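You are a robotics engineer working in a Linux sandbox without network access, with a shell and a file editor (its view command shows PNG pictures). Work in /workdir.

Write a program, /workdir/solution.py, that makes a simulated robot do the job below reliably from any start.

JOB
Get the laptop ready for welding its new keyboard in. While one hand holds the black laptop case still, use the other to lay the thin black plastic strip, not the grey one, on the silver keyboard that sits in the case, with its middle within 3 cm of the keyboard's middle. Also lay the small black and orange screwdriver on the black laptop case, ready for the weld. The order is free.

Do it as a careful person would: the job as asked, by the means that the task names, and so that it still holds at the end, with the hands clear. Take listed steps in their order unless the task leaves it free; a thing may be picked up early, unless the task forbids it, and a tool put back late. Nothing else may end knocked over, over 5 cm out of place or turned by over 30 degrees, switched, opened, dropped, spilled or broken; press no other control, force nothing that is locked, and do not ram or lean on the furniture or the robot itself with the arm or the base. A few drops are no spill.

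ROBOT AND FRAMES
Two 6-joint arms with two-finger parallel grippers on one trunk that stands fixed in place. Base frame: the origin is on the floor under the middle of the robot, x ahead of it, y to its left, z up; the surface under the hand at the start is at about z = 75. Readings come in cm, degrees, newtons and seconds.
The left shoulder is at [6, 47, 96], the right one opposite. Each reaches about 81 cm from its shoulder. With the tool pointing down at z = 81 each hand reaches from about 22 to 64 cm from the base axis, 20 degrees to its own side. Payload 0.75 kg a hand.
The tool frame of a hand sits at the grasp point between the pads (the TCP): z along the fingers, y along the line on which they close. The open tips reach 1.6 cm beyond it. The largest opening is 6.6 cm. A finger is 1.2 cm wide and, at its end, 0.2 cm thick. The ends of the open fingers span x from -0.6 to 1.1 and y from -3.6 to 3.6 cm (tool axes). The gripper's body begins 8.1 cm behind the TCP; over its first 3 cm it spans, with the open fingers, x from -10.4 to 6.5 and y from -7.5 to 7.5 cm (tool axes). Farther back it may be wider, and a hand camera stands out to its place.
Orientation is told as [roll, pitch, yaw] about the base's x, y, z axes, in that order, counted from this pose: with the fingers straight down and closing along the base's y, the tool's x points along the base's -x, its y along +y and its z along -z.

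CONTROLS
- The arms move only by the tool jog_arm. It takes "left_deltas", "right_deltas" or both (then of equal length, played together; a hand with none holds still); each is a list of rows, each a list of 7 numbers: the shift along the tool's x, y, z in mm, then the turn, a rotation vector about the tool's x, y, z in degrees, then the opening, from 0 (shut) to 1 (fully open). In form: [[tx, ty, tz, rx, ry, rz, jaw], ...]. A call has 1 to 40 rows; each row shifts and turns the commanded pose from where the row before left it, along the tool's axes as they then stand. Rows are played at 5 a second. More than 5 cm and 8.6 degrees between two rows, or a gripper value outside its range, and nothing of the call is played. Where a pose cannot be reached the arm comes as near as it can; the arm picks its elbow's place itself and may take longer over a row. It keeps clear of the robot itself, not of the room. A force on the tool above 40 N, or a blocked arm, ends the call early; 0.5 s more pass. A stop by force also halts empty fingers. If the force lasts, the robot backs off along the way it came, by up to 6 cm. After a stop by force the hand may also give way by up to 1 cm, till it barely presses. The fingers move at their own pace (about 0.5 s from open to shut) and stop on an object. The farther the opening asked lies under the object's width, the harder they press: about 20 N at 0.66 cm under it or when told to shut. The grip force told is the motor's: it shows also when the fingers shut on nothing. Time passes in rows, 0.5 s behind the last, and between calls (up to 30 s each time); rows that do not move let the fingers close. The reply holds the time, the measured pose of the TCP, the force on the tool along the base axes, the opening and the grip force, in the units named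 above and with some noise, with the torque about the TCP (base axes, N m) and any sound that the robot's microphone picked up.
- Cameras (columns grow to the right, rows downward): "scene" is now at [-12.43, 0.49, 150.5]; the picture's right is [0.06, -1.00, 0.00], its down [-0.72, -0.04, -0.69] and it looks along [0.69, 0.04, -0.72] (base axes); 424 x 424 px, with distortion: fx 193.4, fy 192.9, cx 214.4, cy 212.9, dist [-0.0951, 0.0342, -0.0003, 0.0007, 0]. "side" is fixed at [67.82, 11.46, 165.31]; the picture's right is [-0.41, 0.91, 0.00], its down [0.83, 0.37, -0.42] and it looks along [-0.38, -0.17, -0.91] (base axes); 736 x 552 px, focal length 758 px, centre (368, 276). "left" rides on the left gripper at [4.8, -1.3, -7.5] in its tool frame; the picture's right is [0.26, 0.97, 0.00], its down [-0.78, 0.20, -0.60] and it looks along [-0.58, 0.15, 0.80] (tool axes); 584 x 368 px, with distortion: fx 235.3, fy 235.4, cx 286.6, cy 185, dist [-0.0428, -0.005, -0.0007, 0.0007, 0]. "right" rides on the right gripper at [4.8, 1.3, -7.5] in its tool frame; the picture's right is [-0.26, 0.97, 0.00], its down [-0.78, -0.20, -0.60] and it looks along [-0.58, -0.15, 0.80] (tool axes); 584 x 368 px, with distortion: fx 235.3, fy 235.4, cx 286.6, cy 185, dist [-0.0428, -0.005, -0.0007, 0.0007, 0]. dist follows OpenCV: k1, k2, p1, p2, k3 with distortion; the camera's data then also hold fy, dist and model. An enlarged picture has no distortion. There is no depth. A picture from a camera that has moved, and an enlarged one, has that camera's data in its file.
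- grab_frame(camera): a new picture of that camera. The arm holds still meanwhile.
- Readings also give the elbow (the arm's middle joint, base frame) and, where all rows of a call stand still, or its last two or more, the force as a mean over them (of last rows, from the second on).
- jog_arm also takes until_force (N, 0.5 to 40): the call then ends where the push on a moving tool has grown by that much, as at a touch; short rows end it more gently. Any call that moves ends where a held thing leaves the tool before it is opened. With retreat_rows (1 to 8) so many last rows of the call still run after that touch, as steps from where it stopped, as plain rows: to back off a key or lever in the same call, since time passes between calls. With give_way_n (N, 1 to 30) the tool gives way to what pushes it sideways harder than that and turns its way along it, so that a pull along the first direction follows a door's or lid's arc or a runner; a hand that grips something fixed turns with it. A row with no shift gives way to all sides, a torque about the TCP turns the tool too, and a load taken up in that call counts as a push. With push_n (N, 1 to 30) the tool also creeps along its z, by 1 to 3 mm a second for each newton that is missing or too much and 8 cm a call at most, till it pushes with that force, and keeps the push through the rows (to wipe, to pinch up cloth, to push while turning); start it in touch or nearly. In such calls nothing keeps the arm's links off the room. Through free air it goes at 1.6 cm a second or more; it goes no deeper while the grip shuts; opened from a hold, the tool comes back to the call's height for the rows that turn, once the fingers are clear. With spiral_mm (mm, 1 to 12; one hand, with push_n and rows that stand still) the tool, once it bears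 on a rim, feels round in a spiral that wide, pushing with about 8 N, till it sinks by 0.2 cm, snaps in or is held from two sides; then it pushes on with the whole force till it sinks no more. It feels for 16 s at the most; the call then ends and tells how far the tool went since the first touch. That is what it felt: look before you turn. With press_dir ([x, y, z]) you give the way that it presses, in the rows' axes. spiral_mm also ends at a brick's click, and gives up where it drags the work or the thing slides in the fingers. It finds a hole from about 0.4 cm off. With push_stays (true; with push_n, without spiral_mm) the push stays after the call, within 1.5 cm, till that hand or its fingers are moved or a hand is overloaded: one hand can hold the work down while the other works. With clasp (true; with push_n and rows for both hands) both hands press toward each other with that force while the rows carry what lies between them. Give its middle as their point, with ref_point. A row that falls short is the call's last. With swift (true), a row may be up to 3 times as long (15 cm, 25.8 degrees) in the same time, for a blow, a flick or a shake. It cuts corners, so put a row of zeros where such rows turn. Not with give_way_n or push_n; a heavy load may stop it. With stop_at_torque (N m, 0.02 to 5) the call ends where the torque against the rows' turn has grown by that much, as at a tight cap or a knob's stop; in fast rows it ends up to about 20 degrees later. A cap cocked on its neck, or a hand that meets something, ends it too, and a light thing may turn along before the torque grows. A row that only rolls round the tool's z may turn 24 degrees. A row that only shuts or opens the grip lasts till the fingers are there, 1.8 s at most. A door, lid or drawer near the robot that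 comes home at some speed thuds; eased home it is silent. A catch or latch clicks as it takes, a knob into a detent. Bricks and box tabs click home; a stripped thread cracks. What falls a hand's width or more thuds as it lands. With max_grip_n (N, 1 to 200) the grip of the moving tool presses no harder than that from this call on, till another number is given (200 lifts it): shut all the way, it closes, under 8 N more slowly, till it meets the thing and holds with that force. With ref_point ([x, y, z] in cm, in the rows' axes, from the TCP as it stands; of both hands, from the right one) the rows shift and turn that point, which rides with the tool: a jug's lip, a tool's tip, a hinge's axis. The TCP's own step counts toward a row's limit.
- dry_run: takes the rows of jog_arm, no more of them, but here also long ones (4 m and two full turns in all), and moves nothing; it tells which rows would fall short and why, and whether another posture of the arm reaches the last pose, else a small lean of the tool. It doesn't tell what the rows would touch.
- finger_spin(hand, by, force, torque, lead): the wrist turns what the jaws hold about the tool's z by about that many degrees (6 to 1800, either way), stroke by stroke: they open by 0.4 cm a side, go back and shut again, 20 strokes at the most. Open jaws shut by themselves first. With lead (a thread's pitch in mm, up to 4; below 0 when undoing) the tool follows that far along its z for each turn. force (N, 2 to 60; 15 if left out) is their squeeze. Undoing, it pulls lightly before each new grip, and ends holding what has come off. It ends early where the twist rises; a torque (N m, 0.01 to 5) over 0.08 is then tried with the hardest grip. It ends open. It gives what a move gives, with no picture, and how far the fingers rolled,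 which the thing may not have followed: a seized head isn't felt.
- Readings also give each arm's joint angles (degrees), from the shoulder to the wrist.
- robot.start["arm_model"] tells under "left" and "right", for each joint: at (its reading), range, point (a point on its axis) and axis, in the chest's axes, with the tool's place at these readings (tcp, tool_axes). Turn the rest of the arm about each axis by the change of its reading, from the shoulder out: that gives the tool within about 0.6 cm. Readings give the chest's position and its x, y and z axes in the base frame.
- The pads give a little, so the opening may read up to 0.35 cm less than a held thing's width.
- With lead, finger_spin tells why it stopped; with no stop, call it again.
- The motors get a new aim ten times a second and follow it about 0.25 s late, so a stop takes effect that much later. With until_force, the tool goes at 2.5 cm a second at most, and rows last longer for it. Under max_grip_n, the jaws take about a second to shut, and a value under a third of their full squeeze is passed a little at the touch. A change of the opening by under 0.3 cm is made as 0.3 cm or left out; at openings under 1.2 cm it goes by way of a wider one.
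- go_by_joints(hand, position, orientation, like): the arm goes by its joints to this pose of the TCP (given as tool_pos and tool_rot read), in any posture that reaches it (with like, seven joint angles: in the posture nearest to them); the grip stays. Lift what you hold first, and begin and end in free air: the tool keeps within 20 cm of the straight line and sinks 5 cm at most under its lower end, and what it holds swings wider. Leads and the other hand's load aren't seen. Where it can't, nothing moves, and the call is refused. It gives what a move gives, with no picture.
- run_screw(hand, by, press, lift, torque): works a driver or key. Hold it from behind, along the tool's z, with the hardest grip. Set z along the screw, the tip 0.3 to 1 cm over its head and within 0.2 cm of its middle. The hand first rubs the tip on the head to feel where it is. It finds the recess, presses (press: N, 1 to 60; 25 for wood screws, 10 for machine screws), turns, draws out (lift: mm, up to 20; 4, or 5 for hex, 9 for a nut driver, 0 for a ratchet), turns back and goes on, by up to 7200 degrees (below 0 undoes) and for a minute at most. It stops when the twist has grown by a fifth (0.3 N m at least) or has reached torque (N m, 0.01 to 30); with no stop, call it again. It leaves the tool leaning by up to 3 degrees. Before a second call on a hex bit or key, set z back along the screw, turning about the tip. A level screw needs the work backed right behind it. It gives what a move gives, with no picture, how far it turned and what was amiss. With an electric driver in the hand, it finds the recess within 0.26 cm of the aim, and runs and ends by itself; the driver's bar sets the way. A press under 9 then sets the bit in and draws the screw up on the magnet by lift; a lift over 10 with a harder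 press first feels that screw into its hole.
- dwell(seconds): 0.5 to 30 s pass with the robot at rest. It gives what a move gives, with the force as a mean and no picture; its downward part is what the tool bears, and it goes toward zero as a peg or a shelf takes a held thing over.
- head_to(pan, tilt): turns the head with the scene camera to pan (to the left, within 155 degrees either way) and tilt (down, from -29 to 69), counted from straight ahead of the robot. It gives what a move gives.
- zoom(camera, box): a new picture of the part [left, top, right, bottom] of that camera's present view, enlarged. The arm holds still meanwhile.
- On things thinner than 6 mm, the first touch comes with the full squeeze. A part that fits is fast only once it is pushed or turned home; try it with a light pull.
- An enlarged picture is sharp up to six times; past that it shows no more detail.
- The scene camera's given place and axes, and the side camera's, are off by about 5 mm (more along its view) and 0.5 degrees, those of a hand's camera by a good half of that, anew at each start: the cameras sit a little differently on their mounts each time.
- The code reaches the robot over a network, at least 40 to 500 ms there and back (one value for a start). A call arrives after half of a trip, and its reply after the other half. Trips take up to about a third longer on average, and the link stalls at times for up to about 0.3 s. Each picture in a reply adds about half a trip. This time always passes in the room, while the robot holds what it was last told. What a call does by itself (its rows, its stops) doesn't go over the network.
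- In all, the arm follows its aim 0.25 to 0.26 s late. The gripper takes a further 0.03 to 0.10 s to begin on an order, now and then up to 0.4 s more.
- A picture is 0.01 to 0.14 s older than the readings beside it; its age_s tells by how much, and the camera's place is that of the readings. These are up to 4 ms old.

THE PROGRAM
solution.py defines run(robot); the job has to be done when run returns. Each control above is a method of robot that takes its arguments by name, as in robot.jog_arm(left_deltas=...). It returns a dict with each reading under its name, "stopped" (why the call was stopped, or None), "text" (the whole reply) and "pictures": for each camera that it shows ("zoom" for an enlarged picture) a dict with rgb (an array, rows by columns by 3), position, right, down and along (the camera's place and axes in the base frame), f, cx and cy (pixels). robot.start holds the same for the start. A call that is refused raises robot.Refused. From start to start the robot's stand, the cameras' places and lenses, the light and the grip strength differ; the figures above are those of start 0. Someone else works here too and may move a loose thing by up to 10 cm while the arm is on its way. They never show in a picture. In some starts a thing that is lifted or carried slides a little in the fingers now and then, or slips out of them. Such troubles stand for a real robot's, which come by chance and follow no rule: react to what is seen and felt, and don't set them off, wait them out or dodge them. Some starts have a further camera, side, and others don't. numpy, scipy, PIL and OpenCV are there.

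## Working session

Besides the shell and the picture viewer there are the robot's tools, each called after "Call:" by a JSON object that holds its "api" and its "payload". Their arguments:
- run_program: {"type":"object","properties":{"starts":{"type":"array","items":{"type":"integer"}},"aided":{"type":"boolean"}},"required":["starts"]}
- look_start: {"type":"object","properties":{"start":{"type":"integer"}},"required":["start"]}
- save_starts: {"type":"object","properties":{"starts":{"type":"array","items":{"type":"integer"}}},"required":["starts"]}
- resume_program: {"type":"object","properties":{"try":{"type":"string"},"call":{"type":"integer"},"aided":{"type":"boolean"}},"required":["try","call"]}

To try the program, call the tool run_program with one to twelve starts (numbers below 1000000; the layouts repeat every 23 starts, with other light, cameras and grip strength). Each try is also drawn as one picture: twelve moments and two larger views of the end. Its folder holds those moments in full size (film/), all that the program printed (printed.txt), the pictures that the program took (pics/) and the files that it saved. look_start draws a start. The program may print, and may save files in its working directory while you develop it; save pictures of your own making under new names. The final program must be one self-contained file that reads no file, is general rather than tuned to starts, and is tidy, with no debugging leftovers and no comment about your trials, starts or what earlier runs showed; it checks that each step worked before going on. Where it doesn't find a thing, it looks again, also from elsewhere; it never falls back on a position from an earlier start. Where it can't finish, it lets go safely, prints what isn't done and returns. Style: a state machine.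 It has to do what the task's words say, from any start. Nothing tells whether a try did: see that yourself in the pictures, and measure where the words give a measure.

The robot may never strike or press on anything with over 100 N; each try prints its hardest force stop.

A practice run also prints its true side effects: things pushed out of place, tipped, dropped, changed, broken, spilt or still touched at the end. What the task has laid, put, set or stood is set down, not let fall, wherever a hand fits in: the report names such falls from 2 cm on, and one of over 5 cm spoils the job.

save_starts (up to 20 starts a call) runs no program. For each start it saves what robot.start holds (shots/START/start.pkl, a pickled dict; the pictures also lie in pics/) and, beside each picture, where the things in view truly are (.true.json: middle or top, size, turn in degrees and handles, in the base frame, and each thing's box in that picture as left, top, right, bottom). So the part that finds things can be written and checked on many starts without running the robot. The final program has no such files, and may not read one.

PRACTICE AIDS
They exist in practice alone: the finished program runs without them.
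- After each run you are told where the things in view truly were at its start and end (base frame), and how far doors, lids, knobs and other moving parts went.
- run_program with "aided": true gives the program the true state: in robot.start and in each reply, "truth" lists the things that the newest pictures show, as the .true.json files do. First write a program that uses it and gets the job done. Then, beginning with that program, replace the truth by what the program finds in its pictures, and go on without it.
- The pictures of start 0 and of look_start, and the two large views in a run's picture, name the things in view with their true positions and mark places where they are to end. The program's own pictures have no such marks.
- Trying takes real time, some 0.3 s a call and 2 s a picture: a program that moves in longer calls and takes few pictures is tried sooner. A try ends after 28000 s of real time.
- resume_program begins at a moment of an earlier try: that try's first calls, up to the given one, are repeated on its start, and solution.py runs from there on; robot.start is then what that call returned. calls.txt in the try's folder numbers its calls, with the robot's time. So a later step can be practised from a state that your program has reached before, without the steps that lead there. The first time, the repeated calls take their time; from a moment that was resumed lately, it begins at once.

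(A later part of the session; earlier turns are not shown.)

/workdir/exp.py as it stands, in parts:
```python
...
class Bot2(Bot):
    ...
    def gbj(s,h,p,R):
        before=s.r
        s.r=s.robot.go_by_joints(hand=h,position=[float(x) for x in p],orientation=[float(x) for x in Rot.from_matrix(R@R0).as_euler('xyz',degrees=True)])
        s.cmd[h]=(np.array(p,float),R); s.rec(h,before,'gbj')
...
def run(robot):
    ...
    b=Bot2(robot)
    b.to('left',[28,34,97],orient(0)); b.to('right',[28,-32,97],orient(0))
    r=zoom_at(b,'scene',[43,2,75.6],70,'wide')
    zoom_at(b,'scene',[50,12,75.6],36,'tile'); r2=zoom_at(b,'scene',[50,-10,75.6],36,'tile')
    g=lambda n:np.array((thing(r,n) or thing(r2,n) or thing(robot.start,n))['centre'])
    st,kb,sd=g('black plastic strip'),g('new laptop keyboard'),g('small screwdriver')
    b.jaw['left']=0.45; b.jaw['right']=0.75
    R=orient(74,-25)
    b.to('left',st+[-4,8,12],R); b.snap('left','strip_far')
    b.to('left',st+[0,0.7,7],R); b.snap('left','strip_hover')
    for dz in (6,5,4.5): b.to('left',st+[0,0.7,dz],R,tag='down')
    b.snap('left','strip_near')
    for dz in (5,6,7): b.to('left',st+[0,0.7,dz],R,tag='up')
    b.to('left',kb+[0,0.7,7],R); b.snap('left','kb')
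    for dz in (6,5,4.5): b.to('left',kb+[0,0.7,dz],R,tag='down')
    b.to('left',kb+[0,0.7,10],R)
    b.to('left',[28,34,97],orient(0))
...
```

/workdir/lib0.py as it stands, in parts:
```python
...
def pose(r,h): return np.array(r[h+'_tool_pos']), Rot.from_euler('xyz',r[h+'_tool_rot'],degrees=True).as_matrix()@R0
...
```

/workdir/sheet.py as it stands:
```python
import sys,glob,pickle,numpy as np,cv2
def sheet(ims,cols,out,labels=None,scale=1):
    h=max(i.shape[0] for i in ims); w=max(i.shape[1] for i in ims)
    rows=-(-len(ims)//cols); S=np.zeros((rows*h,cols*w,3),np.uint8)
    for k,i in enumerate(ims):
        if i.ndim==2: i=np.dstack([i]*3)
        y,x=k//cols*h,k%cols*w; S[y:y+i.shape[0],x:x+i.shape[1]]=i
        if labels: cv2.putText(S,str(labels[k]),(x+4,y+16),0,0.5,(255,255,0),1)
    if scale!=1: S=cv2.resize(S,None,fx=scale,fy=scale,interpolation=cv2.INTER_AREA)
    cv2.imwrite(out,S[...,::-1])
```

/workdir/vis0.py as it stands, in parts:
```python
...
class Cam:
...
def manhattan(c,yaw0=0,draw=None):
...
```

View /workdir/v/a.png

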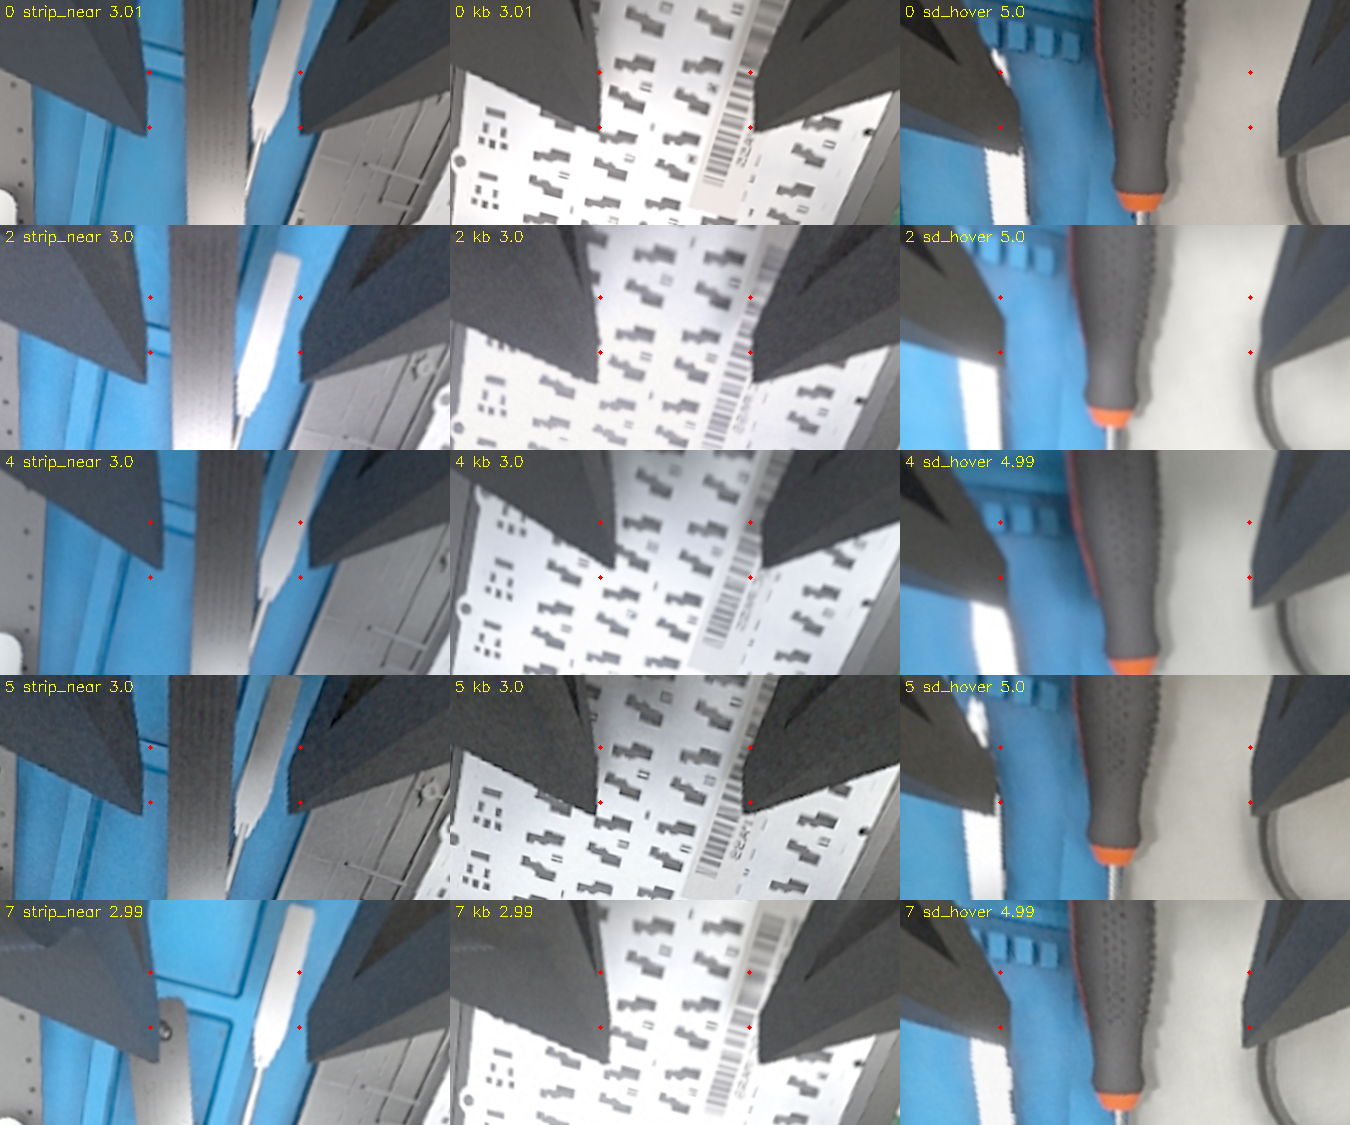

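```bash
mkdir -p /workdir/src && cd /workdir && cat > src/1_head.py <<'E'
"""Get the laptop ready for welding its keyboard in.

One hand holds the case down while the other lays the black strip on the middle of the
keyboard; then the screwdriver is laid on the case's palm rest.  The scene camera finds the
things and checks the results; the hand cameras guide each grip.

Lengths are in cm and angles in degrees, in the base frame unless a comment says otherwise.
"""
from dataclasses import dataclass

import cv2
import numpy as np
from scipy.optimize import least_squares
from scipy.spatial.transform import Rotation

UP = np.array([0.0, 0.0, 1.0])
TOOL_DOWN = np.diag([-1.0, 1.0, -1.0])
TABLE_Z = 75.0
WORK_Z = TABLE_Z + 0.7              # the mat's ridges, the keyboard and the inside of the case
HANDLE_Z = TABLE_Z + 2.0            # the screwdriver's handle where it lies
WORK_AREA = np.array([45.0, 0.0, WORK_Z])

KEYBOARD_SIZE = (31.0, 12.4)        # the part that the case leaves in view
PALM_REST_DEPTH = 8.6
STRIP_SIZE = (9.7, 1.8)
HANDLE_SIZE = (7.6, 2.5)            # from the orange collar to the orange cap
TIP_LENGTH = 1.6                    # from the TCP to the fingertips
TIP_WIDTH = 1.1
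FULL_OPENING = 6.6


# ---------------------------------------------------------------- geometry

def heading(yaw):
    return np.array([np.cos(np.radians(yaw)), np.sin(np.radians(yaw)), 0.0])


def turn_by(rotation_vector):
    return Rotation.from_rotvec(rotation_vector, degrees=True).as_matrix()


def turn_of(matrix):
    return Rotation.from_matrix(matrix).as_rotvec(degrees=True)


def tool_axes(roll=0.0, pitch=0.0, yaw=0.0):
    return Rotation.from_euler("xyz", [roll, pitch, yaw], degrees=True).as_matrix() @ TOOL_DOWN


def level_distance(a, b):
    return float(np.linalg.norm((a - b)[:2]))


@dataclass
class Spot:
    """Where a thing lies: its middle, the heading of its length and how well it was matched."""
    centre: np.ndarray
    yaw: float
    score: float = 0.0

    def point(self, along, across):
        return self.centre + along * heading(self.yaw) + across * heading(self.yaw + 90)

    def local(self, point):
        offset = point - self.centre
        return offset @ heading(self.yaw), offset @ heading(self.yaw + 90)


E
cat > src/2_vision.py <<'E'
# ---------------------------------------------------------------- vision

class View:
    """A picture, freed of distortion, with its camera."""

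    def __init__(self, picture):
        self.place = np.array(picture["position"], float)
        axes = np.column_stack([picture["right"], picture["down"], picture["along"]])
        self.axes = Rotation.from_matrix(axes).as_matrix()
        self.lens = np.array([[picture["f"], 0, picture["cx"]],
                              [0, picture.get("fy", picture["f"]), picture["cy"]], [0, 0, 1.0]])
        self.rgb = np.ascontiguousarray(picture["rgb"])
        if np.any(picture.get("dist", 0)):
            self.rgb = cv2.undistort(self.rgb, self.lens, np.array(picture["dist"], float))

    def pixel(self, point):
        image = self.lens @ self.axes.T @ (point - self.place)
        return image[:2] / image[2]

    def rays(self, pixels):
        rays = np.column_stack([pixels, np.ones(len(pixels))]) @ np.linalg.inv(self.lens).T @ self.axes.T
        return rays / np.linalg.norm(rays, axis=1, keepdims=True)

    def turn_about(self, turn, pivot):
        self.place = pivot + turn @ (self.place - pivot)
        self.axes = turn @ self.axes


class Patch:
    """A square piece of a plane, cut from a view and seen head-on; its columns run along."""

    def __init__(self, view, origin, along, across, half, step):
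        self.step, self.half = step, int(round(half / step))
        corner = origin - self.half * step * (along + across)
        to_picture = view.lens @ view.axes.T @ np.column_stack([along * step, across * step, corner - view.place])
        rgb = cv2.warpPerspective(view.rgb, to_picture, (2 * self.half + 1,) * 2, borderValue=(128,) * 3,
                                  flags=cv2.INTER_LINEAR | cv2.WARP_INVERSE_MAP)
        self.red, self.green, self.blue = cv2.split(np.log(rgb.astype(np.float32) + 12))
        self.light = np.maximum(np.maximum(self.red, self.green), self.blue)
        self.white = np.minimum(np.minimum(self.red, self.green), self.blue)

    def shifted(self, layer, along, across):
        shift = np.array([[1, 0, along / self.step], [0, 1, across / self.step]])
        return cv2.warpAffine(layer, shift, layer.shape, borderMode=cv2.BORDER_REPLICATE,
                              flags=cv2.INTER_LINEAR | cv2.WARP_INVERSE_MAP)

    def mean(self, layer, along, across, length, width):
        """For each pixel, the layer's mean over a box that lies at this offset from the pixel."""
        box = tuple(2 * int(size / self.step / 2) + 1 for size in (length, width))
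        return self.shifted(cv2.blur(layer, box), along, across)

    def peak(self, scores, reach):
        """The highest score within reach of the middle, and its offset along and across."""
        offsets = (np.arange(len(scores)) - self.half) * self.step
        scores = np.where(np.hypot(*np.meshgrid(offsets, offsets)) <= reach, scores, -np.inf)
        row, column = np.unravel_index(np.argmax(scores), scores.shape)
        return float(scores[row, column]), offsets[column], offsets[row]


def match(view, pattern, size, centre, reach, yaws, step):
    """The best place for a level pattern of about this size within reach of a point."""
    spots = []
    for yaw in yaws:
        patch = Patch(view, centre, heading(yaw), heading(yaw + 90), reach + size / 2, step)
        score, along, across = patch.peak(pattern(patch), reach)
        spots.append(Spot(Spot(centre, yaw).point(along, across), float(yaw), score))
    return max(spots, key=lambda spot: spot.score)


def search(view, pattern, size, centre, reach, yaws, step):
    """A coarse match, then a fine one round it."""
    rough = match(view, pattern, size, centre, reach, yaws, step)
    fine_yaws = rough.yaw + (yaws[1] - yaws[0]) * np.linspace(-1, 1, 9)
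    return match(view, pattern, size, rough.centre, 4 * step, fine_yaws, step / 2)


def keyboard_pattern(patch):
    """A silver rectangle in a black frame, with the palm rest on the pattern's left."""
    length, width = KEYBOARD_SIZE
    rim = 0
    for side in (-1, 1):
        rim += patch.mean(patch.white, 0, side * (width / 2 - 0.6), length, 1.2)
        rim -= patch.mean(patch.light, 0, side * (width / 2 + 0.6), length, 1.2)
        rim += patch.mean(patch.white, side * (length / 2 - 0.6), 0, 1.2, width)
        rim -= patch.mean(patch.light, side * (length / 2 + 0.6), 0, 1.2, width)
    palm_rest = patch.mean(patch.light, 0, width / 2 + 3.0, length, 5.0)
    return 0.7 * rim / 4 + 0.3 * (patch.mean(patch.white, 0, 0, length, width) - palm_rest)


def black_strip_pattern(patch):
    """A strip that is evenly darker than its surroundings, at its sides and at both ends."""
    length, width = STRIP_SIZE
    thirds = (-length / 3, 0, length / 3)
    inside = np.max([patch.mean(patch.light, at, 0, length / 3 - 0.5, width - 0.6) for at in thirds], axis=0)
    around = [patch.mean(patch.light, at, side * (width / 2 + 0.35), length / 3, 0.3)
              for at in thirds for side in (-1, 1)]
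    around += [patch.mean(patch.light, side * (length / 2 + 0.5), 0, 0.5, width) for side in (-1, 1)]
    contrast = np.minimum(np.array(around) - inside, 0.8)
    too_light = np.maximum(inside - np.percentile(patch.light[::4, ::4], 85) + 1.0, 0)
    return 0.6 * contrast.min(axis=0) + 0.4 * contrast.mean(axis=0) - 2 * too_light


def strip_outline_pattern(patch):
    """The outline of a smooth, colourless strip; from close by, glare may make it any shade."""
    length, width = STRIP_SIZE
    layers = (patch.red, patch.blue)

    def edges(along, across):
        steps = [np.abs(patch.shifted(layer, along, across) - patch.shifted(layer, -along, -across))
                 for layer in layers]
        return np.tanh(np.maximum(*steps) / 0.3)

    side_edges, end_edges = edges(0, 0.1), edges(0.15, 0)
    sides = [patch.mean(side_edges, 0, side * width / 2, length - 0.6, 0.1) for side in (-1, 1)]
    ends = [patch.mean(end_edges, side * length / 2, 0, 0.5, width - 0.6) for side in (-1, 1)]
    flaws = np.maximum(np.maximum(side_edges, end_edges), np.tanh(np.maximum(patch.blue - patch.red - 0.3, 0) / 0.3))
    return 0.35 * sum(sides) + 0.15 * sum(ends) - patch.mean(flaws, 0, 0, length - 1.0, width - 0.6)


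def handle_pattern(patch):
    """A black handle with an orange ring at either end."""
    length, width = HANDLE_SIZE
    orange = np.clip(patch.red - patch.green - 0.25, 0, 0.6) / 0.6
    rings = [patch.mean(orange, side * length / 2, 0, 1.2, 1.6) for side in (-1, 1)]
    beyond = sum(patch.mean(orange, side * (length / 2 + 1.8), 0, 1.2, width) for side in (-1, 1))
    darkness = np.percentile(patch.light[::4, ::4], 85) - patch.mean(patch.white, 0, 0, length - 2.0, width - 0.6)
    return (np.sqrt(np.maximum(rings[0] * rings[1], 0)) - beyond) * np.clip(darkness, 0, 1.5)


def orientation_error(view, grid_yaw):
    """The turn that makes the view's straight edges run level, along or across the case.

    The joints' readings miss a hand's true orientation by several degrees; the edges of the
    case, the keyboard and the mat show by how much.  Gives None where there are too few.
    """
    shades = (255 * (view.rgb[..., 2] / 255) ** 0.6).astype(np.uint8)
    segments = cv2.createLineSegmentDetector(cv2.LSD_REFINE_STD).detect(shades)[0]
    if segments is None:
        return None
    segments = segments.reshape(-1, 4)
    starts, ends = view.rays(segments[:, :2]), view.rays(segments[:, 2:])
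    lengths = np.linalg.norm(segments[:, :2] - segments[:, 2:], axis=1)
    usable = (lengths > 18) & ((starts + ends)[:, 2] < -0.6)
    middles, spans, lengths = (starts + ends)[usable], (starts - ends)[usable], lengths[usable]
    grid = np.array([heading(grid_yaw), heading(grid_yaw + 90)])

    def misses(rotation_vector):
        """In pixels, how far each edge's ends lie off either direction of the grid."""
        normals = np.cross(middles[None], (grid @ turn_by(rotation_vector))[:, None])
        normals /= np.linalg.norm(normals, axis=2, keepdims=True)
        return (normals * spans).sum(axis=2) * view.lens[0, 0] / 2

    def nearer_miss(rotation_vector):
        first, second = misses(rotation_vector)
        return np.where(np.abs(first) < np.abs(second), first, second)

    def support(rotation_vector):
        return lengths @ np.exp(-0.5 * (nearer_miss(rotation_vector) / (0.4 + 0.008 * lengths)) ** 2)

    if len(lengths) < 12:
        return None
    steps = np.arange(-9, 9.1, 1.5)
    best = max(np.stack(np.meshgrid(steps, steps, steps), axis=-1).reshape(-1, 3), key=support)
    for scale in (0.6, 0.4, 0.25):
        best = least_squares(lambda vector: nearer_miss(vector) / scale, best, loss="arctan").x
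    enough = (np.abs(misses(best)) < 0.5).sum(axis=1).min() >= 4
    return turn_by(best) if enough and np.linalg.norm(best) < 13 else None


def fingertip_offset(view, tcp, axes, opening):
    """How far from their nominal place the fingertips appear, along the tool's x and y.

    Each tip shows as a dark wedge: a straight inner edge and a front edge that slopes back.
    """
    patch = Patch(view, tcp + TIP_LENGTH * axes[:, 2], axes[:, 0], axes[:, 1], opening / 2 + 3.0, 0.025)

    def step_up(along, across, out_along, out_across, length, width):
        outside = patch.mean(patch.light, along + out_along, across + out_across, length, width)
        inside = patch.mean(patch.light, along - out_along, across - out_across, length, width)
        return np.tanh(outside - inside)

    fits = []
    for gap in opening * np.linspace(0.94, 1.06, 5):
        scores = 0
        for side in (-1, 1):
            scores += step_up(0, side * gap / 2, 0, -side * 0.06, TIP_WIDTH - 0.2, 0.08) / 4
            for out in (0.3, 0.6, 0.9, 1.2):
                scores += step_up(TIP_WIDTH / 2 - 0.42 * out, side * (gap / 2 + out), 0.12, 0, 0.12, 0.2) / 16
        fits.append(patch.peak(scores, 1.1))
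    score, along, across = max(fits)
    return np.array([along, across, 0.0]), score


E
cat > t_vis.py <<'E'
import pickle,time,sys
exec(open('src/1_head.py').read()+open('src/2_vision.py').read())
def th(L,n,tag):
    for e in [x for x in L if x['tag']==tag]+L:
        for t in e['truth'] or []:
            if t['name']==n: return t
def err(sp,t): return f"{(sp.centre-t['centre'])[0]:5.2f} {(sp.centre-t['centre'])[1]:5.2f} y{(sp.yaw-t['yaw']+90)%180-90:5.1f} s{sp.score:5.2f}"
if __name__=='__main__':
  for s in range(10):
    L=pickle.load(open(f'runs/008_start{s}/log.pkl','rb'))
    for tag in ('wide',)+(('wide2',) if s==7 else ()):
        v=View([x for x in L if x['tag']==tag][0]['pic']); t0=time.time()
        kb=search(v,keyboard_pattern,36,WORK_AREA,25,np.arange(-180,180,5),0.4); t1=time.time()
        st=search(v,black_strip_pattern,12,WORK_AREA,33,np.arange(-90,90,4),0.15); t2=time.time()
        sd=search(v,handle_pattern,13,WORK_AREA+[0,0,1.3],36,np.arange(-90,90,6),0.2); t3=time.time()
        print(s,'kb',err(kb,th(L,'new laptop keyboard',tag)),round(kb.yaw),'| st',err(st,th(L,'black plastic strip',tag)),'| sd',err(sd,th(L,'small screwdriver',tag)),f'{t1-t0:.1f} {t2-t1:.1f} {t3-t2:.1f}')
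E
python t_vis.py
```

```text
0 kb -0.60 -0.30 y  0.0 s 0.44 90 | st -0.17  0.00 y -2.0 s 0.71 | sd -0.76 -4.17 y  3.0 s 0.37 0.3 1.2 0.2
1 kb -0.00  0.90 y  0.0 s 0.40 90 | st  0.43  1.08 y -2.0 s 0.77 | sd -0.10 -2.60 y  4.5 s 0.42 0.3 1.1 0.2
2 kb  1.00  0.30 y  0.0 s 0.47 -90 | st  2.13  0.15 y -2.0 s 0.80 | sd  2.40 -4.50 y  4.5 s 0.45 0.3 1.1 0.2
3 kb  0.00  0.90 y -1.2 s 0.39 89 | st  0.49  0.98 y -1.0 s 0.80 | sd -0.23 -3.02 y  3.0 s 0.31 0.3 1.0 0.2
4 kb -0.60 -0.10 y  1.2 s 0.41 91 | st -0.45  0.26 y -3.0 s 0.80 | sd -0.70 -3.30 y  4.5 s 0.36 0.3 1.1 0.3
5 kb -0.20  0.30 y  0.0 s 0.43 90 | st  0.14  0.70 y -1.0 s 0.73 | sd -0.30 -3.20 y  4.5 s 0.42 0.4 1.2 0.3
6 kb -0.00 -0.50 y  0.0 s 0.42 -90 | st  0.52 -0.27 y -2.0 s 0.77 | sd  0.10 -4.30 y  4.5 s 0.39 0.3 1.2 0.3
7 kb -2.20 -0.10 y  0.0 s 0.42 90 | st -1.80  0.18 y -3.0 s 0.80 | sd -2.20 -3.80 y  4.5 s 0.39 0.3 1.1 0.3
7 kb -2.20 -0.10 y  0.0 s 0.42 90 | st -1.76  0.16 y -1.0 s 0.67 | sd -2.29 -3.80 y  3.0 s 0.39 0.3 1.1 0.3
8 kb -0.20 -0.10 y  0.0 s 0.41 90 | st  0.06  0.18 y -2.0 s 0.72 | sd -0.60 -3.80 y  4.5 s 0.40 0.3 1.2 0.3
9 kb -0.80  0.30 y  0.0 s 0.36 -90 | st  0.04  0.49 y -3.0 s 0.80 | sd -0.50 -3.30 y  4.5 s 0.36 0.4 1.3 0.3
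```

```bash
cd /workdir && python - <<'E'
s=open('src/2_vision.py').read()
s=s.replace("palm_rest = patch.mean(patch.light, 0, width / 2 + 3.0, length, 5.0)","palm_rest = patch.mean(2 * patch.light - patch.white, 0, width / 2 + 3.5, length, 6.0)")
s=s.replace("return 0.7 * rim / 4 + 0.3 * (","return 0.8 * rim / 4 + 0.2 * (")
open('src/2_vision.py','w').write(s)
E
cat > t_vis2.py <<'E'
from t_vis import *
from lib0 import pose
def hv(L,tag,h):
    e=[x for x in L if x['tag']==tag][0]; v=View(e['pic']); p,R=pose(e['read'],h)
    off=fingertip_offset(v,p,R,e['read'][h+'_grip_width'])
    E=orientation_error(v,90.)
    v.turn_about(E,p); return v,turn_of(E),off
for s in range(10):
    L=pickle.load(open(f'runs/008_start{s}/log.pkl','rb'))
    v=View([x for x in L if x['tag']=='wide'][0]['pic'])
    kb=search(v,keyboard_pattern,36,WORK_AREA,25,np.arange(-180,180,5),0.4)
    v,E,off=hv(L,'hold','right'); t=th(L,'new laptop keyboard','wide')
    k2=search(v,keyboard_pattern,36,kb.centre,4,kb.yaw+np.arange(-4,5,4),0.2)
    print(s,'kb',round(kb.yaw),round(kb.score,2),err(k2,t),E.round(1))
    for tag in ('strip_hover','strip_near','kb'):
        t0=time.time();v,E,off=hv(L,tag,'left'); t=th(L,'black plastic strip','wide'); t1=time.time()
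        c=np.array(t['centre'])+[0.7,-0.7,0.05] if tag!='kb' else np.array(t['centre'])+[-12,-2,0]
        st=search(v,strip_outline_pattern,11,c,2.2,t['yaw']+np.arange(-9,10,3),0.06)
        print('   ',tag[:11].ljust(11),err(st,t),E.round(1),off[0][:2].round(2),round(off[1],2),f'{t1-t0:.1f} {time.time()-t1:.1f}')
    for tag in ('sd_hover','sd_near'):
        v,E,off=hv(L,tag,'right'); t=th(L,'small screwdriver','wide')
        c=np.array(t['centre'])+[0.7,-4,0.3]
        st=search(v,handle_pattern,13,c,3,t['yaw']+np.arange(-12,13,4),0.1)
        print('   ',tag[:11].ljust(11),err(st,t),E.round(1),off[0][:2].round(2),round(off[1],2))
E
python t_vis2.py
```

```text
0 kb 90 0.42 -0.60  1.50 y -1.0 s 0.24 [-0.9  0.   0.7]
    strip_hover  0.20  0.38 y -0.8 s 0.64 [-1.3 -0.9  2.5] [ 0.28 -0.2 ] 0.64 0.2 0.1
    strip_near   0.15  0.43 y -0.8 s 0.62 [-1.2 -0.7  2.4] [ 0.22 -0.02] 0.66 0.2 0.1
    kb          -11.26 -2.16 y -3.8 s 0.04 [-1.3 -1.1  2.4] [0.18 0.02] 0.81 0.2 0.1
    sd_hover     0.12 -3.79 y  0.0 s 0.30 [-1.1 -0.8  1.3] [0.65 0.48] 0.58
    sd_near      0.63 -4.50 y  4.0 s 0.21 [-6.3 -5.2  5.5] [0.65 0.4 ] 0.63
1 kb 90 0.38 -0.80  1.10 y  0.0 s 0.24 [-0.8  3.2 -0.5]
    strip_hover  0.13  0.03 y -0.8 s 0.60 [ 1.8 -2.5 -2. ] [ 0.3  -0.05] 0.57 0.3 0.2
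    strip_near   0.18 -0.02 y -0.8 s 0.58 [ 1.5 -2.4 -2.2] [ 0.22 -0.05] 0.6 0.2 0.2
    kb          -11.20 -2.58 y -7.5 s 0.04 [ 1.1 -3.2 -2.5] [0.25 0.1 ] 0.74 0.2 0.1
    sd_hover     0.26 -3.78 y  5.0 s 0.32 [-5.2 -5.   4.6] [0.62 0.08] 0.57
    sd_near     -0.71 -3.10 y  0.0 s 0.32 [0.9 2.5 0. ] [0.58 0.05] 0.61
2 kb 90 0.45 -0.50  0.00 y  0.0 s 0.30 [ 2.7  0.8 -0.7]
    strip_hover -0.39 -0.58 y -0.8 s 0.64 [-1.1  1.5  1.7] [ 0.7 -0.1] 0.62 0.2 0.1
    strip_near  -0.42 -0.57 y -0.8 s 0.65 [-1.   1.5  1.9] [ 0.68 -0.02] 0.66 0.2 0.1
    kb          -11.84 -3.20 y -3.8 s 0.04 [-0.4  1.   2.1] [0.68 0.  ] 0.75 0.2 0.1
    sd_hover     0.23 -4.63 y  5.0 s 0.30 [-5.4 -8.4  3.4] [0.38 0.15] 0.61
    sd_near     -1.37 -3.33 y -2.0 s 0.27 [ 4.6  3.9 -3.4] [0.3  0.08] 0.63
3 kb 89 0.36 -0.50  0.81 y -0.2 s 0.29 [-0.4  1.4 -2. ]
    strip_hover  0.06  0.11 y -0.8 s 0.64 [ 0.4 -2.5  1.4] [ 0.73 -0.1 ] 0.63 0.2 0.1
    strip_near   0.01  0.06 y -0.8 s 0.63 [ 0.5 -2.5  1.4] [0.73 0.  ] 0.63 0.2 0.1
    kb          -11.21 -1.64 y -6.0 s 0.01 [ 0.2 -2.9  1. ] [0.7  0.08] 0.68 0.2 0.1
    sd_hover    -0.67 -3.61 y  0.0 s 0.24 [ 0.1  0.7 -1.3] [ 0.4  -0.08] 0.51
    sd_near     -0.81 -3.54 y -1.0 s 0.24 [ 0.6  2.  -1.7] [ 0.35 -0.12] 0.58
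4 kb 90 0.39 -0.90  0.50 y -1.0 s 0.26 [-3.2 -2.9  6.7]
    strip_hover  0.11  0.62 y -0.8 s 0.62 [ 1.4 -2.7 -0.2] [-0.1   0.15] 0.58 0.2 0.1
    strip_near   0.10  0.57 y -0.8 s 0.60 [ 1.2 -2.5 -0.3] [-0.15  0.22] 0.59 0.2 0.1
    kb          -9.75 -2.31 y -2.2 s 0.03 [ 0.9 -2.7 -0.7] [-0.15  0.28] 0.74 0.2 0.1Traceback (most recent call last):
  File "/workdir/t_vis2.py", line 21, in <module>
    v,E,off=hv(L,tag,'right'); t=th(L,'small screwdriver','wide')
            ~~^^^^^^^^^^^^^^^
  File "/workdir/t_vis2.py", line 7, in hv
    v.turn_about(E,p); return v,turn_of(E),off
    ~~~~~~~~~~~~^^^^^
  File "<string>", line 93, in turn_about
ValueError: matmul: Input operand 0 does not have enough dimensions (has 0, gufunc core with signature (n?,k),(k,m?)->(n?,m?) requires 1)
```

```bash
cd /workdir && cat > a2.py <<'E'
import pickle,numpy as np,cv2
from vis0 import *
from sheet import sheet
ims=[];lab=[]
for s,t in ((0,'sd_near'),(1,'sd_hover'),(2,'sd_hover'),(4,'sd_hover'),(0,'hold'),(4,'hold')):
    L=pickle.load(open(f'runs/008_start{s}/log.pkl','rb'))
    e=[x for x in L if x['tag']==t][0]
    c=Cam(e['pic']); im=c.rgb.copy(); w,sd,n=manhattan(c,draw=im); ims.append(im); lab.append(f'{s} {t} {w.round(1)} {sd.round(1)} {n[0]} {n[1]}')
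sheet(ims,2,'v/a.png',lab)
E
python a2.py
```

```text
(no output)
```

View /workdir/v/a.png

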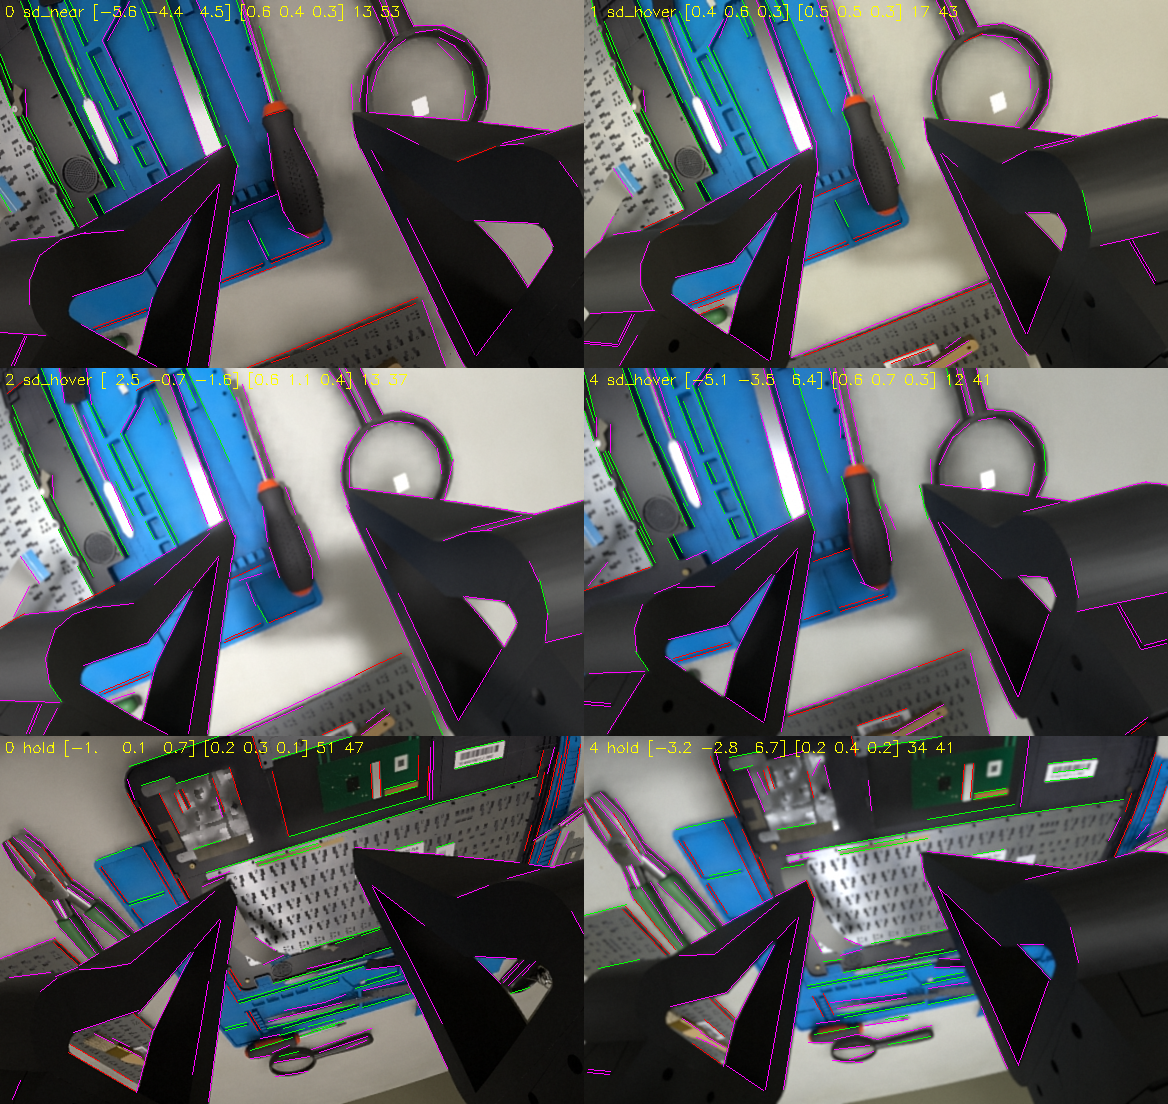

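```bash
cd /workdir && python - <<'E'
s=open('src/2_vision.py').read()
s=s.replace("""    enough = (np.abs(misses(best)) < 0.5).sum(axis=1).min() >= 4
""","""    enough = (np.abs(misses(best)) < 0.5).sum(axis=1).min() >= 20
""").replace("if len(lengths) < 12:","if len(lengths) < 40:")
s=s.replace("""    score, along, across = max(fits)
    return np.array([along, across, 0.0]), score
""","""    score, along, across = max(fits)
    return np.array([along, across, 0.0]) if score > 0.35 else None
""").replace("as a dark wedge: a straight inner edge and a front edge that slopes back.\n","as a dark wedge: a straight inner edge and a front edge that slopes back.\n    Gives None where the tips do not stand out.\n")
open('src/2_vision.py','w').write(s)
E
cat > t_vis3.py <<'E'
import pickle
src=open('src/1_head.py').read()+open('src/2_vision.py').read()
exec(src.replace("    return turn_by(best) if enough and np.linalg.norm(best) < 13 else None","    return best.round(1),(np.abs(misses(best)) < 0.5).sum(axis=1)"))
for s in range(10):
    L=pickle.load(open(f'runs/008_start{s}/log.pkl','rb'))
    print(s,*[f"{t[:8]} {r[0]} {r[1]}" for t in ('strip_far','strip_hover','strip_near','sd_far') for r in [orientation_error(View([x for x in L if x['tag']==t][0]['pic']),90.)]])
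E
python t_vis3.py; grep -n "" runs/007_start0/calls.txt | cut -c1-260 | sed -n 1,12p; python - <<'E'
import pickle
M,st=pickle.load(open('/workdir/runs/008_start0/mov.pkl','rb'))
print(st['arm_model']['left']); print(M[3]['after']['text'][:1500])
E
```

```text
0 strip_fa [-0.8  0.7  2.4] [52 19] strip_ho [-1.3 -0.9  2.5] [63 24] strip_ne [-1.2 -0.7  2.4] [57 17] sd_far [-0.4 -0.9  0.9] [41 21]
1 strip_fa [ 2.  -0.7 -2.2] [51 18] strip_ho [ 1.8 -2.5 -2. ] [53 28] strip_ne [ 1.5 -2.4 -2.2] [59 21] sd_far [ 1.1  0.9 -0.3] [40 14]
2 strip_fa [-1.   2.8  1.8] [44 19] strip_ho [-1.1  1.5  1.7] [59 27] strip_ne [-1.   1.5  1.9] [49 19] sd_far [ 2.7 -2.6 -1.4] [40 16]
3 strip_fa [ 0.9 -1.   1.2] [43 19] strip_ho [ 0.4 -2.5  1.4] [64 24] strip_ne [ 0.5 -2.5  1.4] [51 15] sd_far [ 1.   0.5 -1.8] [42 18]
4 strip_fa [ 1.6 -0.6 -0.3] [48 22] strip_ho [ 1.4 -2.7 -0.2] [53 22] strip_ne [ 1.2 -2.5 -0.3] [59 23] sd_far [-3.9  6.3  7.1] [23 13]
5 strip_fa [ 2.4 -0.7 -0.3] [53 20] strip_ho [ 2.2 -2.5  0. ] [62 21] strip_ne [ 2.1 -2.8 -0.1] [61 22] sd_far [ 3.5 -1.6 -2.1] [43 14]
6 strip_fa [ 1.7  0.7 -2.7] [54 21] strip_ho [ 1.7 -1.3 -2.3] [69 30] strip_ne [ 1.7 -1.3 -2.5] [70 25] sd_far [-0.3 -2.9  2.1] [37 15]
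7 strip_fa [-0.4  2.7  3. ] [54 16] strip_ho [-0.6  0.8  3.2] [61 27] strip_ne [-0.6  0.8  3.2] [62 22] sd_far [ 0.5 -1.8  1.9] [38 16]
8 strip_fa [-1.8  0.5  0.5] [46 16] strip_ho [-1.8 -1.   0.5] [57 20] strip_ne [-2.2 -1.2  0.6] [44 19] sd_far [-2.  -2.4  3.1] [34 22]
9 strip_fa [0.1 2.8 6.8] [49 20] strip_ho [-0.3  1.3  6.7] [62 25] strip_ne [-0.4  1.3  6.7] [65 18] sd_far [1.5 0.2 0.3] [28  9]
1:1 1.8 s jog_arm
2:2 4.0 s jog_arm
3:3 5.3 s jog_arm
4:4 6.3 s jog_arm
5:5 7.3 s jog_arm
6:6 8.3 s jog_arm
7:7 9.3 s jog_arm
8:8 10.2 s jog_arm
9:9 11.2 s jog_arm
10:10 12.2 s jog_arm
11:11 13.2 s jog_arm
12:12 14.2 s jog_arm
{'at': [33.67, 16.24, 0.0, 82.38, -0.07, 82.22, 33.53], 'range': [[-175.0, 175.0], [-104.0, 70.0], [0.0, 0.0], [2.0, 178.0], [-175.0, 175.0], [-105.0, 126.0], [-175.0, 175.0]], 'point': [[6.0, 47.0, -4.8], [6.0, 47.0, 0.0], [6.0, 47.0, 0.0], [17.74, 39.18, 27.14], [34.2, 28.21, 24.14], [42.42, 22.73, 22.64], [42.3, 22.83, 12.17]], 'axis': [[0.0, 0.0, -1.0], [0.5545, 0.8322, 0.0], [0.0, 0.0, 0.0], [0.5545, 0.8322, 0.0], [-0.8228, 0.5482, 0.1499], [0.5546, 0.8321, 0.0011], [0.0116, -0.0091, 0.9999]], 'slides': [False, False, False, False, False, False, False], 'tcp': [42.2, 22.91, 2.67], 'tool_axes': [[-0.9999, 0.0019, 0.0108], [0.002, 1.0, 0.009], [-0.0108, 0.0091, -0.9999]]}
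time: 10.8
left_tool_pos: [52.15, 7.6, 82.89]
left_tool_rot: [-0.1, 24.9, 73.8]
left_ft_force: [-23.7, 16.0, 0.0]
left_ft_torque: [-0.22, -0.2, 0.1]
left_grip_width: 3.01
left_grasp_force: 0.1
left_joint angles: [32.9, 56.9, 0.0, 45.3, 25.1, 71.8, 100.0]
left_elbow: [29.8, 31.61, 107.39]
right_tool_pos: [28.04, -31.93, 96.78]
right_tool_rot: [-0.2, 0.2, -0.2]
right_ft_force: [7.0, 6.0, -0.4]
right_ft_torque: [-0.2, 0.15, 0.0]
right_grip_width: 6.61
right_grasp_force: 0.1
right_joint angles: [34.3, -14.1, 0.0, 123.2, 0.0, 71.3, 34.5]
right_elbow: [4.7, -47.91, 126.49]
left joints allow a turn about the tool's z of: [270.0, -70.0]
chest position: [-0.02, -0.0, 95.99]
chest axes: [[1.0, 0.0, 0.0], [0.0, 1.0, 0.0], [0.0, 0.0, 1.0]]
head pan, tilt: [3.4, 46.1]
```

```bash
cd /workdir && python - <<'E'
s=open('src/2_vision.py').read()
a=s.index("def orientation_error"); b=s.index("def fingertip_offset")
s=s[:a]+'''def orientation_error(view, keyboard):
    """The turn that makes the straight edges in view run level, along or across the keyboard.

    The joints' readings miss a hand's true orientation by several degrees; the edges of the
    keyboard, the case and the mat round it show by how much.  Gives None where they do not.
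    """
    shades = (255 * (view.rgb[..., 2] / 255) ** 0.6).astype(np.uint8)
    segments = cv2.createLineSegmentDetector(cv2.LSD_REFINE_STD).detect(shades)[0]
    if segments is None:
        return None
    segments = segments.reshape(-1, 4)
    starts, ends = view.rays(segments[:, :2]), view.rays(segments[:, 2:])
    middles, spans = starts + ends, starts - ends
    lengths = np.linalg.norm(segments[:, :2] - segments[:, 2:], axis=1)
    on_table = view.place + middles * (WORK_Z - view.place[2]) / np.minimum(middles[:, 2:], -0.01)
    usable = (lengths > 15) & (np.abs(keyboard.local(on_table)).max(axis=0) < MAT_REACH)
    if usable.sum() < 25:
        return None
    middles, spans, lengths = middles[usable], spans[usable], lengths[usable]
    grid = np.array([heading(keyboard.yaw), heading(keyboard.yaw + 90)])

    def misses(rotation_vector):
        """In pixels, how far each edge's ends lie off the nearer direction of the grid."""
        normals = np.cross(middles[None], (grid @ turn_by(rotation_vector))[:, None])
        normals /= np.linalg.norm(normals, axis=2, keepdims=True)
        along, across = (normals * spans).sum(axis=2) * view.lens[0, 0] / 2
        return np.where(np.abs(along) < np.abs(across), along, across)

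    def support(rotation_vector):
        fitting = np.exp(-0.5 * (misses(rotation_vector) / (0.4 + 0.008 * lengths)) ** 2)
        return lengths @ fitting * (1 - 0.0005 * rotation_vector @ rotation_vector)

    steps = np.arange(-9, 9.1, 1.5)
    best = max(np.stack(np.meshgrid(steps, steps, steps), axis=-1).reshape(-1, 3), key=support)
    for scale in (0.6, 0.4, 0.25):
        fit = least_squares(lambda vector: misses(vector) / scale, best, loss="arctan")
        best = fit.x
    uncertainty = 1 / max(np.linalg.svd(fit.jac, compute_uv=False)[-1], 1e-6)
    return turn_by(best) if uncertainty < 0.7 and np.linalg.norm(best) < 12 else None


'''+s[b:]
open('src/2_vision.py','w').write(s)
s=open('src/1_head.py').read()
s=s.replace("STRIP_SIZE =","MAT_REACH = 25.0                    # how far the mat extends from the keyboard's middle\nSTRIP_SIZE =")
open('src/1_head.py','w').write(s)
E
cat > t_vis3.py <<'E'
import pickle
src=open('src/1_head.py').read()+open('src/2_vision.py').read()
exec(src.replace("    return turn_by(best) if uncertainty < 0.7 and np.linalg.norm(best) < 12 else None","    return best.round(1),round(uncertainty,2)"))
for s in range(10):
    L=pickle.load(open(f'runs/008_start{s}/log.pkl','rb'))
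    kb=Spot(np.array([t for t in L[0]['truth'] if t['name']=='new laptop keyboard'][0]['centre']),90.)
    print(s,*[f"| {r[0]} {r[1]}" for t in ('strip_hover','strip_near','hold','sd_far','sd_hover','sd_near') for r in [orientation_error(View([x for x in L if x['tag']==t][0]['pic']),kb)]])
E
python t_vis3.py
```

```text
0 | [-1.3 -0.8  2.4] 0.4 | [-1.3 -0.7  2.4] 0.53 | [-0.9  0.3  0.7] 0.4 | [-0.4  0.6  1. ] 1.3 | [-6.6 -7.5  4.9] 0.72 | [-6.4 -7.4  5.4] 0.74
1 | [ 1.8 -2.5 -2. ] 0.4 | [ 1.5 -2.4 -2.2] 0.44 | [-0.8  3.4 -0.5] 0.42 | [ 1.1  1.6 -0.3] 1.9 | [-5.4 -7.9  4.4] 0.76 | [-6.5 -7.4  4.7] 0.83
2 | [-1.1  1.5  1.7] 0.39 | [-1.   1.4  1.9] 0.43 | [ 2.7  0.8 -0.7] 0.34 | [ 2.6 -1.4 -1.3] 1.83 | [ -4.4 -11.    3.5] 1.0 | [ -4.2 -10.8   3.6] 0.85
3 | [ 0.4 -2.5  1.4] 0.44 | [ 0.5 -2.6  1.4] 0.52 | [-0.4  1.5 -2. ] 0.37 | [ 0.9  2.7 -1.8] 1.65 | [-6.2 -7.   2.4] 0.96 | [-5.6 -6.4  2.5] 0.7
4 | [ 1.4 -2.7 -0.2] 0.35 | [ 1.2 -2.5 -0.3] 0.44 | [-3.2 -2.4  6.7] 0.44 | [-3.5 -2.   6.7] 2.08 | [-4.6 -1.6  6.3] 1.03 | [-10.6  -7.9  10.4] 0.74
5 | [ 2.2 -2.5  0. ] 0.39 | [ 2.1 -2.8 -0.1] 0.42 | [ 2.7  1.5 -1.6] 0.31 | [ 2.8 -0.5 -1.9] 2.03 | [-4.1 -8.7  2.3] 0.88 | [-3.9 -9.4  3. ] 0.71
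6 | [ 1.7 -1.3 -2.3] 0.38 | [ 1.7 -1.3 -2.5] 0.42 | [ 0.8 -0.1  2.6] 0.32 | [-0.4 -1.3  2.2] 2.02 | [-6.9 -9.9  6.7] 0.81 | [-6.2 -8.4  6.3] 0.77
7 | [-0.6  0.9  3.1] 0.4 | [-0.6  0.7  3.2] 0.47 | [-0.2  0.8  2.1] 0.33 | [0.4 0.  2. ] 2.34 | [-6.4 -9.2  6.3] 0.97 | [-6.7 -9.2  6.7] 0.96
8 | [-1.9 -1.   0.5] 0.51 | [-2.2 -1.2  0.6] 0.56 | [-1.4 -1.6  3.1] 0.34 | [-1.9 -0.6  3.1] 1.26 | [-2.6 -1.2  3.1] 0.98 | [-7.5 -7.5  6.8] 0.74
9 | [-0.3  1.3  6.7] 0.45 | [-0.4  1.3  6.7] 0.55 | [0.2 2.5 0.2] 0.38 | [1.5 0.6 0.3] 2.11 | [-5.4 -8.8  5.5] 0.87 | [-6.6 -8.3  5.9] 0.78
```

```bash
cd /workdir && python - <<'E'
s=open('src/2_vision.py').read()
s=s.replace("def orientation_error(view, keyboard):","def orientation_error(view, keyboard, spread):")
s=s.replace("""show by how much.  Gives None where they do not.
""","""show by how much.  Spread is how large the turn is
    expected to be; what the edges leave open is taken as no turn.
""")
s=s.replace("""    if segments is None:
        return None
""","""    if segments is None:
        return np.eye(3)
""").replace("""    if usable.sum() < 25:
        return None
""","")
a=s.index("        fitting = np.exp"); b=s.index("def fingertip_offset")
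s=s[:a]+'''        fitting = np.exp(-0.5 * (misses(rotation_vector) / (0.4 + 0.008 * lengths)) ** 2)
        return lengths @ fitting * (1 - 0.01 * rotation_vector @ rotation_vector / spread ** 2)

    steps = spread * np.linspace(-2, 2, 13)
    best = max(np.stack(np.meshgrid(steps, steps, steps), axis=-1).reshape(-1, 3), key=support)
    for scale in (0.6, 0.4, 0.3):
        best = least_squares(lambda vector: np.r_[np.tanh(misses(vector) / scale), vector / spread], best).x
    return turn_by(best)


'''+s[b:]
open('src/2_vision.py','w').write(s)
E
cat > t_vis3.py <<'E'
import pickle
from lib0 import pose
exec(open('src/1_head.py').read()+open('src/2_vision.py').read())
for s in range(10):
    L=pickle.load(open(f'runs/008_start{s}/log.pkl','rb'))
    kb=Spot(np.array([t for t in L[0]['truth'] if t['name']=='new laptop keyboard'][0]['centre']),90.)
    out=[]
    for h,tags in (('left',('kb','strip_hover','strip_near')),('right',('hold','sd_hover','sd_near'))):
        E=np.eye(3)
        for i,t in enumerate(tags):
            e=[x for x in L if x['tag']==t][0]; v=View(e['pic']); p,R=pose(e['read'],h); v.turn_about(E,p)
            dE=orientation_error(v,kb,1.0 if i else 4.5); v.turn_about(dE,p); E=dE@E; out.append(str(turn_of(E).round(1)))
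            if i==0:
                k=search(v,keyboard_pattern,36,kb.centre+[1,1,0],4,kb.yaw+np.arange(-2,3,2),0.2); out.append(f'kb{(k.centre-kb.centre)[:2].round(1)} {k.score:.2f}')
    print(s,*out)
E
python t_vis3.py
```

```text
0 [-1.3 -1.1  2.4] kb[-0.3  0.2] 0.20 [-1.3 -0.9  2.4] [-1.3 -0.8  2.4] [-0.9  0.4  0.7] kb[-0.7  1.9] 0.24 [-0.7  0.3  1. ] [-0.7  0.5  1.1]
1 [ 1.1 -3.2 -2.5] kb[-0.6  1.4] 0.16 [ 1.7 -2.6 -2. ] [ 1.5 -2.5 -2.2] [-0.8  3.3 -0.5] kb[-0.8  1.1] 0.24 [0.7 2.9 0.1] [0.8 2.6 0. ]
2 [-0.4  0.9  2.1] kb[-0.8 -0.1] 0.25 [-1.   1.4  1.7] [-1.   1.4  1.9] [ 2.7  0.7 -0.7] kb[-0.4  0.1] 0.29 [ 2.4  0.3 -1.3] [ 2.5 -0.  -1.6]
3 [ 0.2 -2.8  1. ] kb[-0.6  0.7] 0.22 [ 0.4 -2.6  1.4] [ 0.5 -2.6  1.4] [-0.4  1.5 -2. ] kb[-0.5  0.9] 0.29 [ 0.2  1.4 -1.4] [ 0.2  1.4 -1.4]
4 [ 0.9 -2.6 -0.7] kb[-0.8  0.9] 0.20 [ 1.4 -2.7 -0.2] [ 1.2 -2.5 -0.3] [-3.2 -2.4  6.7] kb[-0.9  0.6] 0.26 [-4.3 -1.9  6.2] [-4.5 -1.5  6.5]
5 [ 1.6 -2.8 -0.6] kb[-0.3  0.9] 0.20 [ 2.1 -2.6  0. ] [ 2.1 -2.7 -0.1] [ 2.7  1.5 -1.6] kb[-0.4 -0.5] 0.28 [ 2.9  1.1 -2.1] [ 2.7  0.6 -2. ]
6 [ 1.3 -1.5 -3. ] kb[-0.7  0.7] 0.17 [ 1.7 -1.3 -2.3] [ 1.7 -1.3 -2.4] [ 0.8 -0.1  2.6] kb[-0.3  0.2] 0.29 [ 0.2 -0.4  2. ] [-0.  -0.6  2.1]
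7 [-0.4  0.6  3.3] kb[-1.   0.1] 0.29 [-0.5  0.8  3.1] [-0.6  0.8  3.2] [-0.3  0.8  2.1] kb[-0.5  0.1] 0.27 [0.3 0.4 2. ] [0.4 0.2 2. ]
8 [-2.  -1.6  0.7] kb[-0.4 -0.3] 0.16 [-1.9 -1.2  0.5] [-2.1 -1.2  0.6] [-1.4 -1.6  3.1] kb[-0.5  1. ] 0.29 [-2.3 -1.2  3. ] [-2.4 -1.   3. ]
9 [-0.2  1.1  6.9] kb[-0.8  0.3] 0.24 [-0.3  1.2  6.7] [-0.3  1.3  6.7] [0.1 2.5 0.2] kb[-1.   1.2] 0.19 [1.2 2.1 0.7] [1.3 2.  0.6]
```

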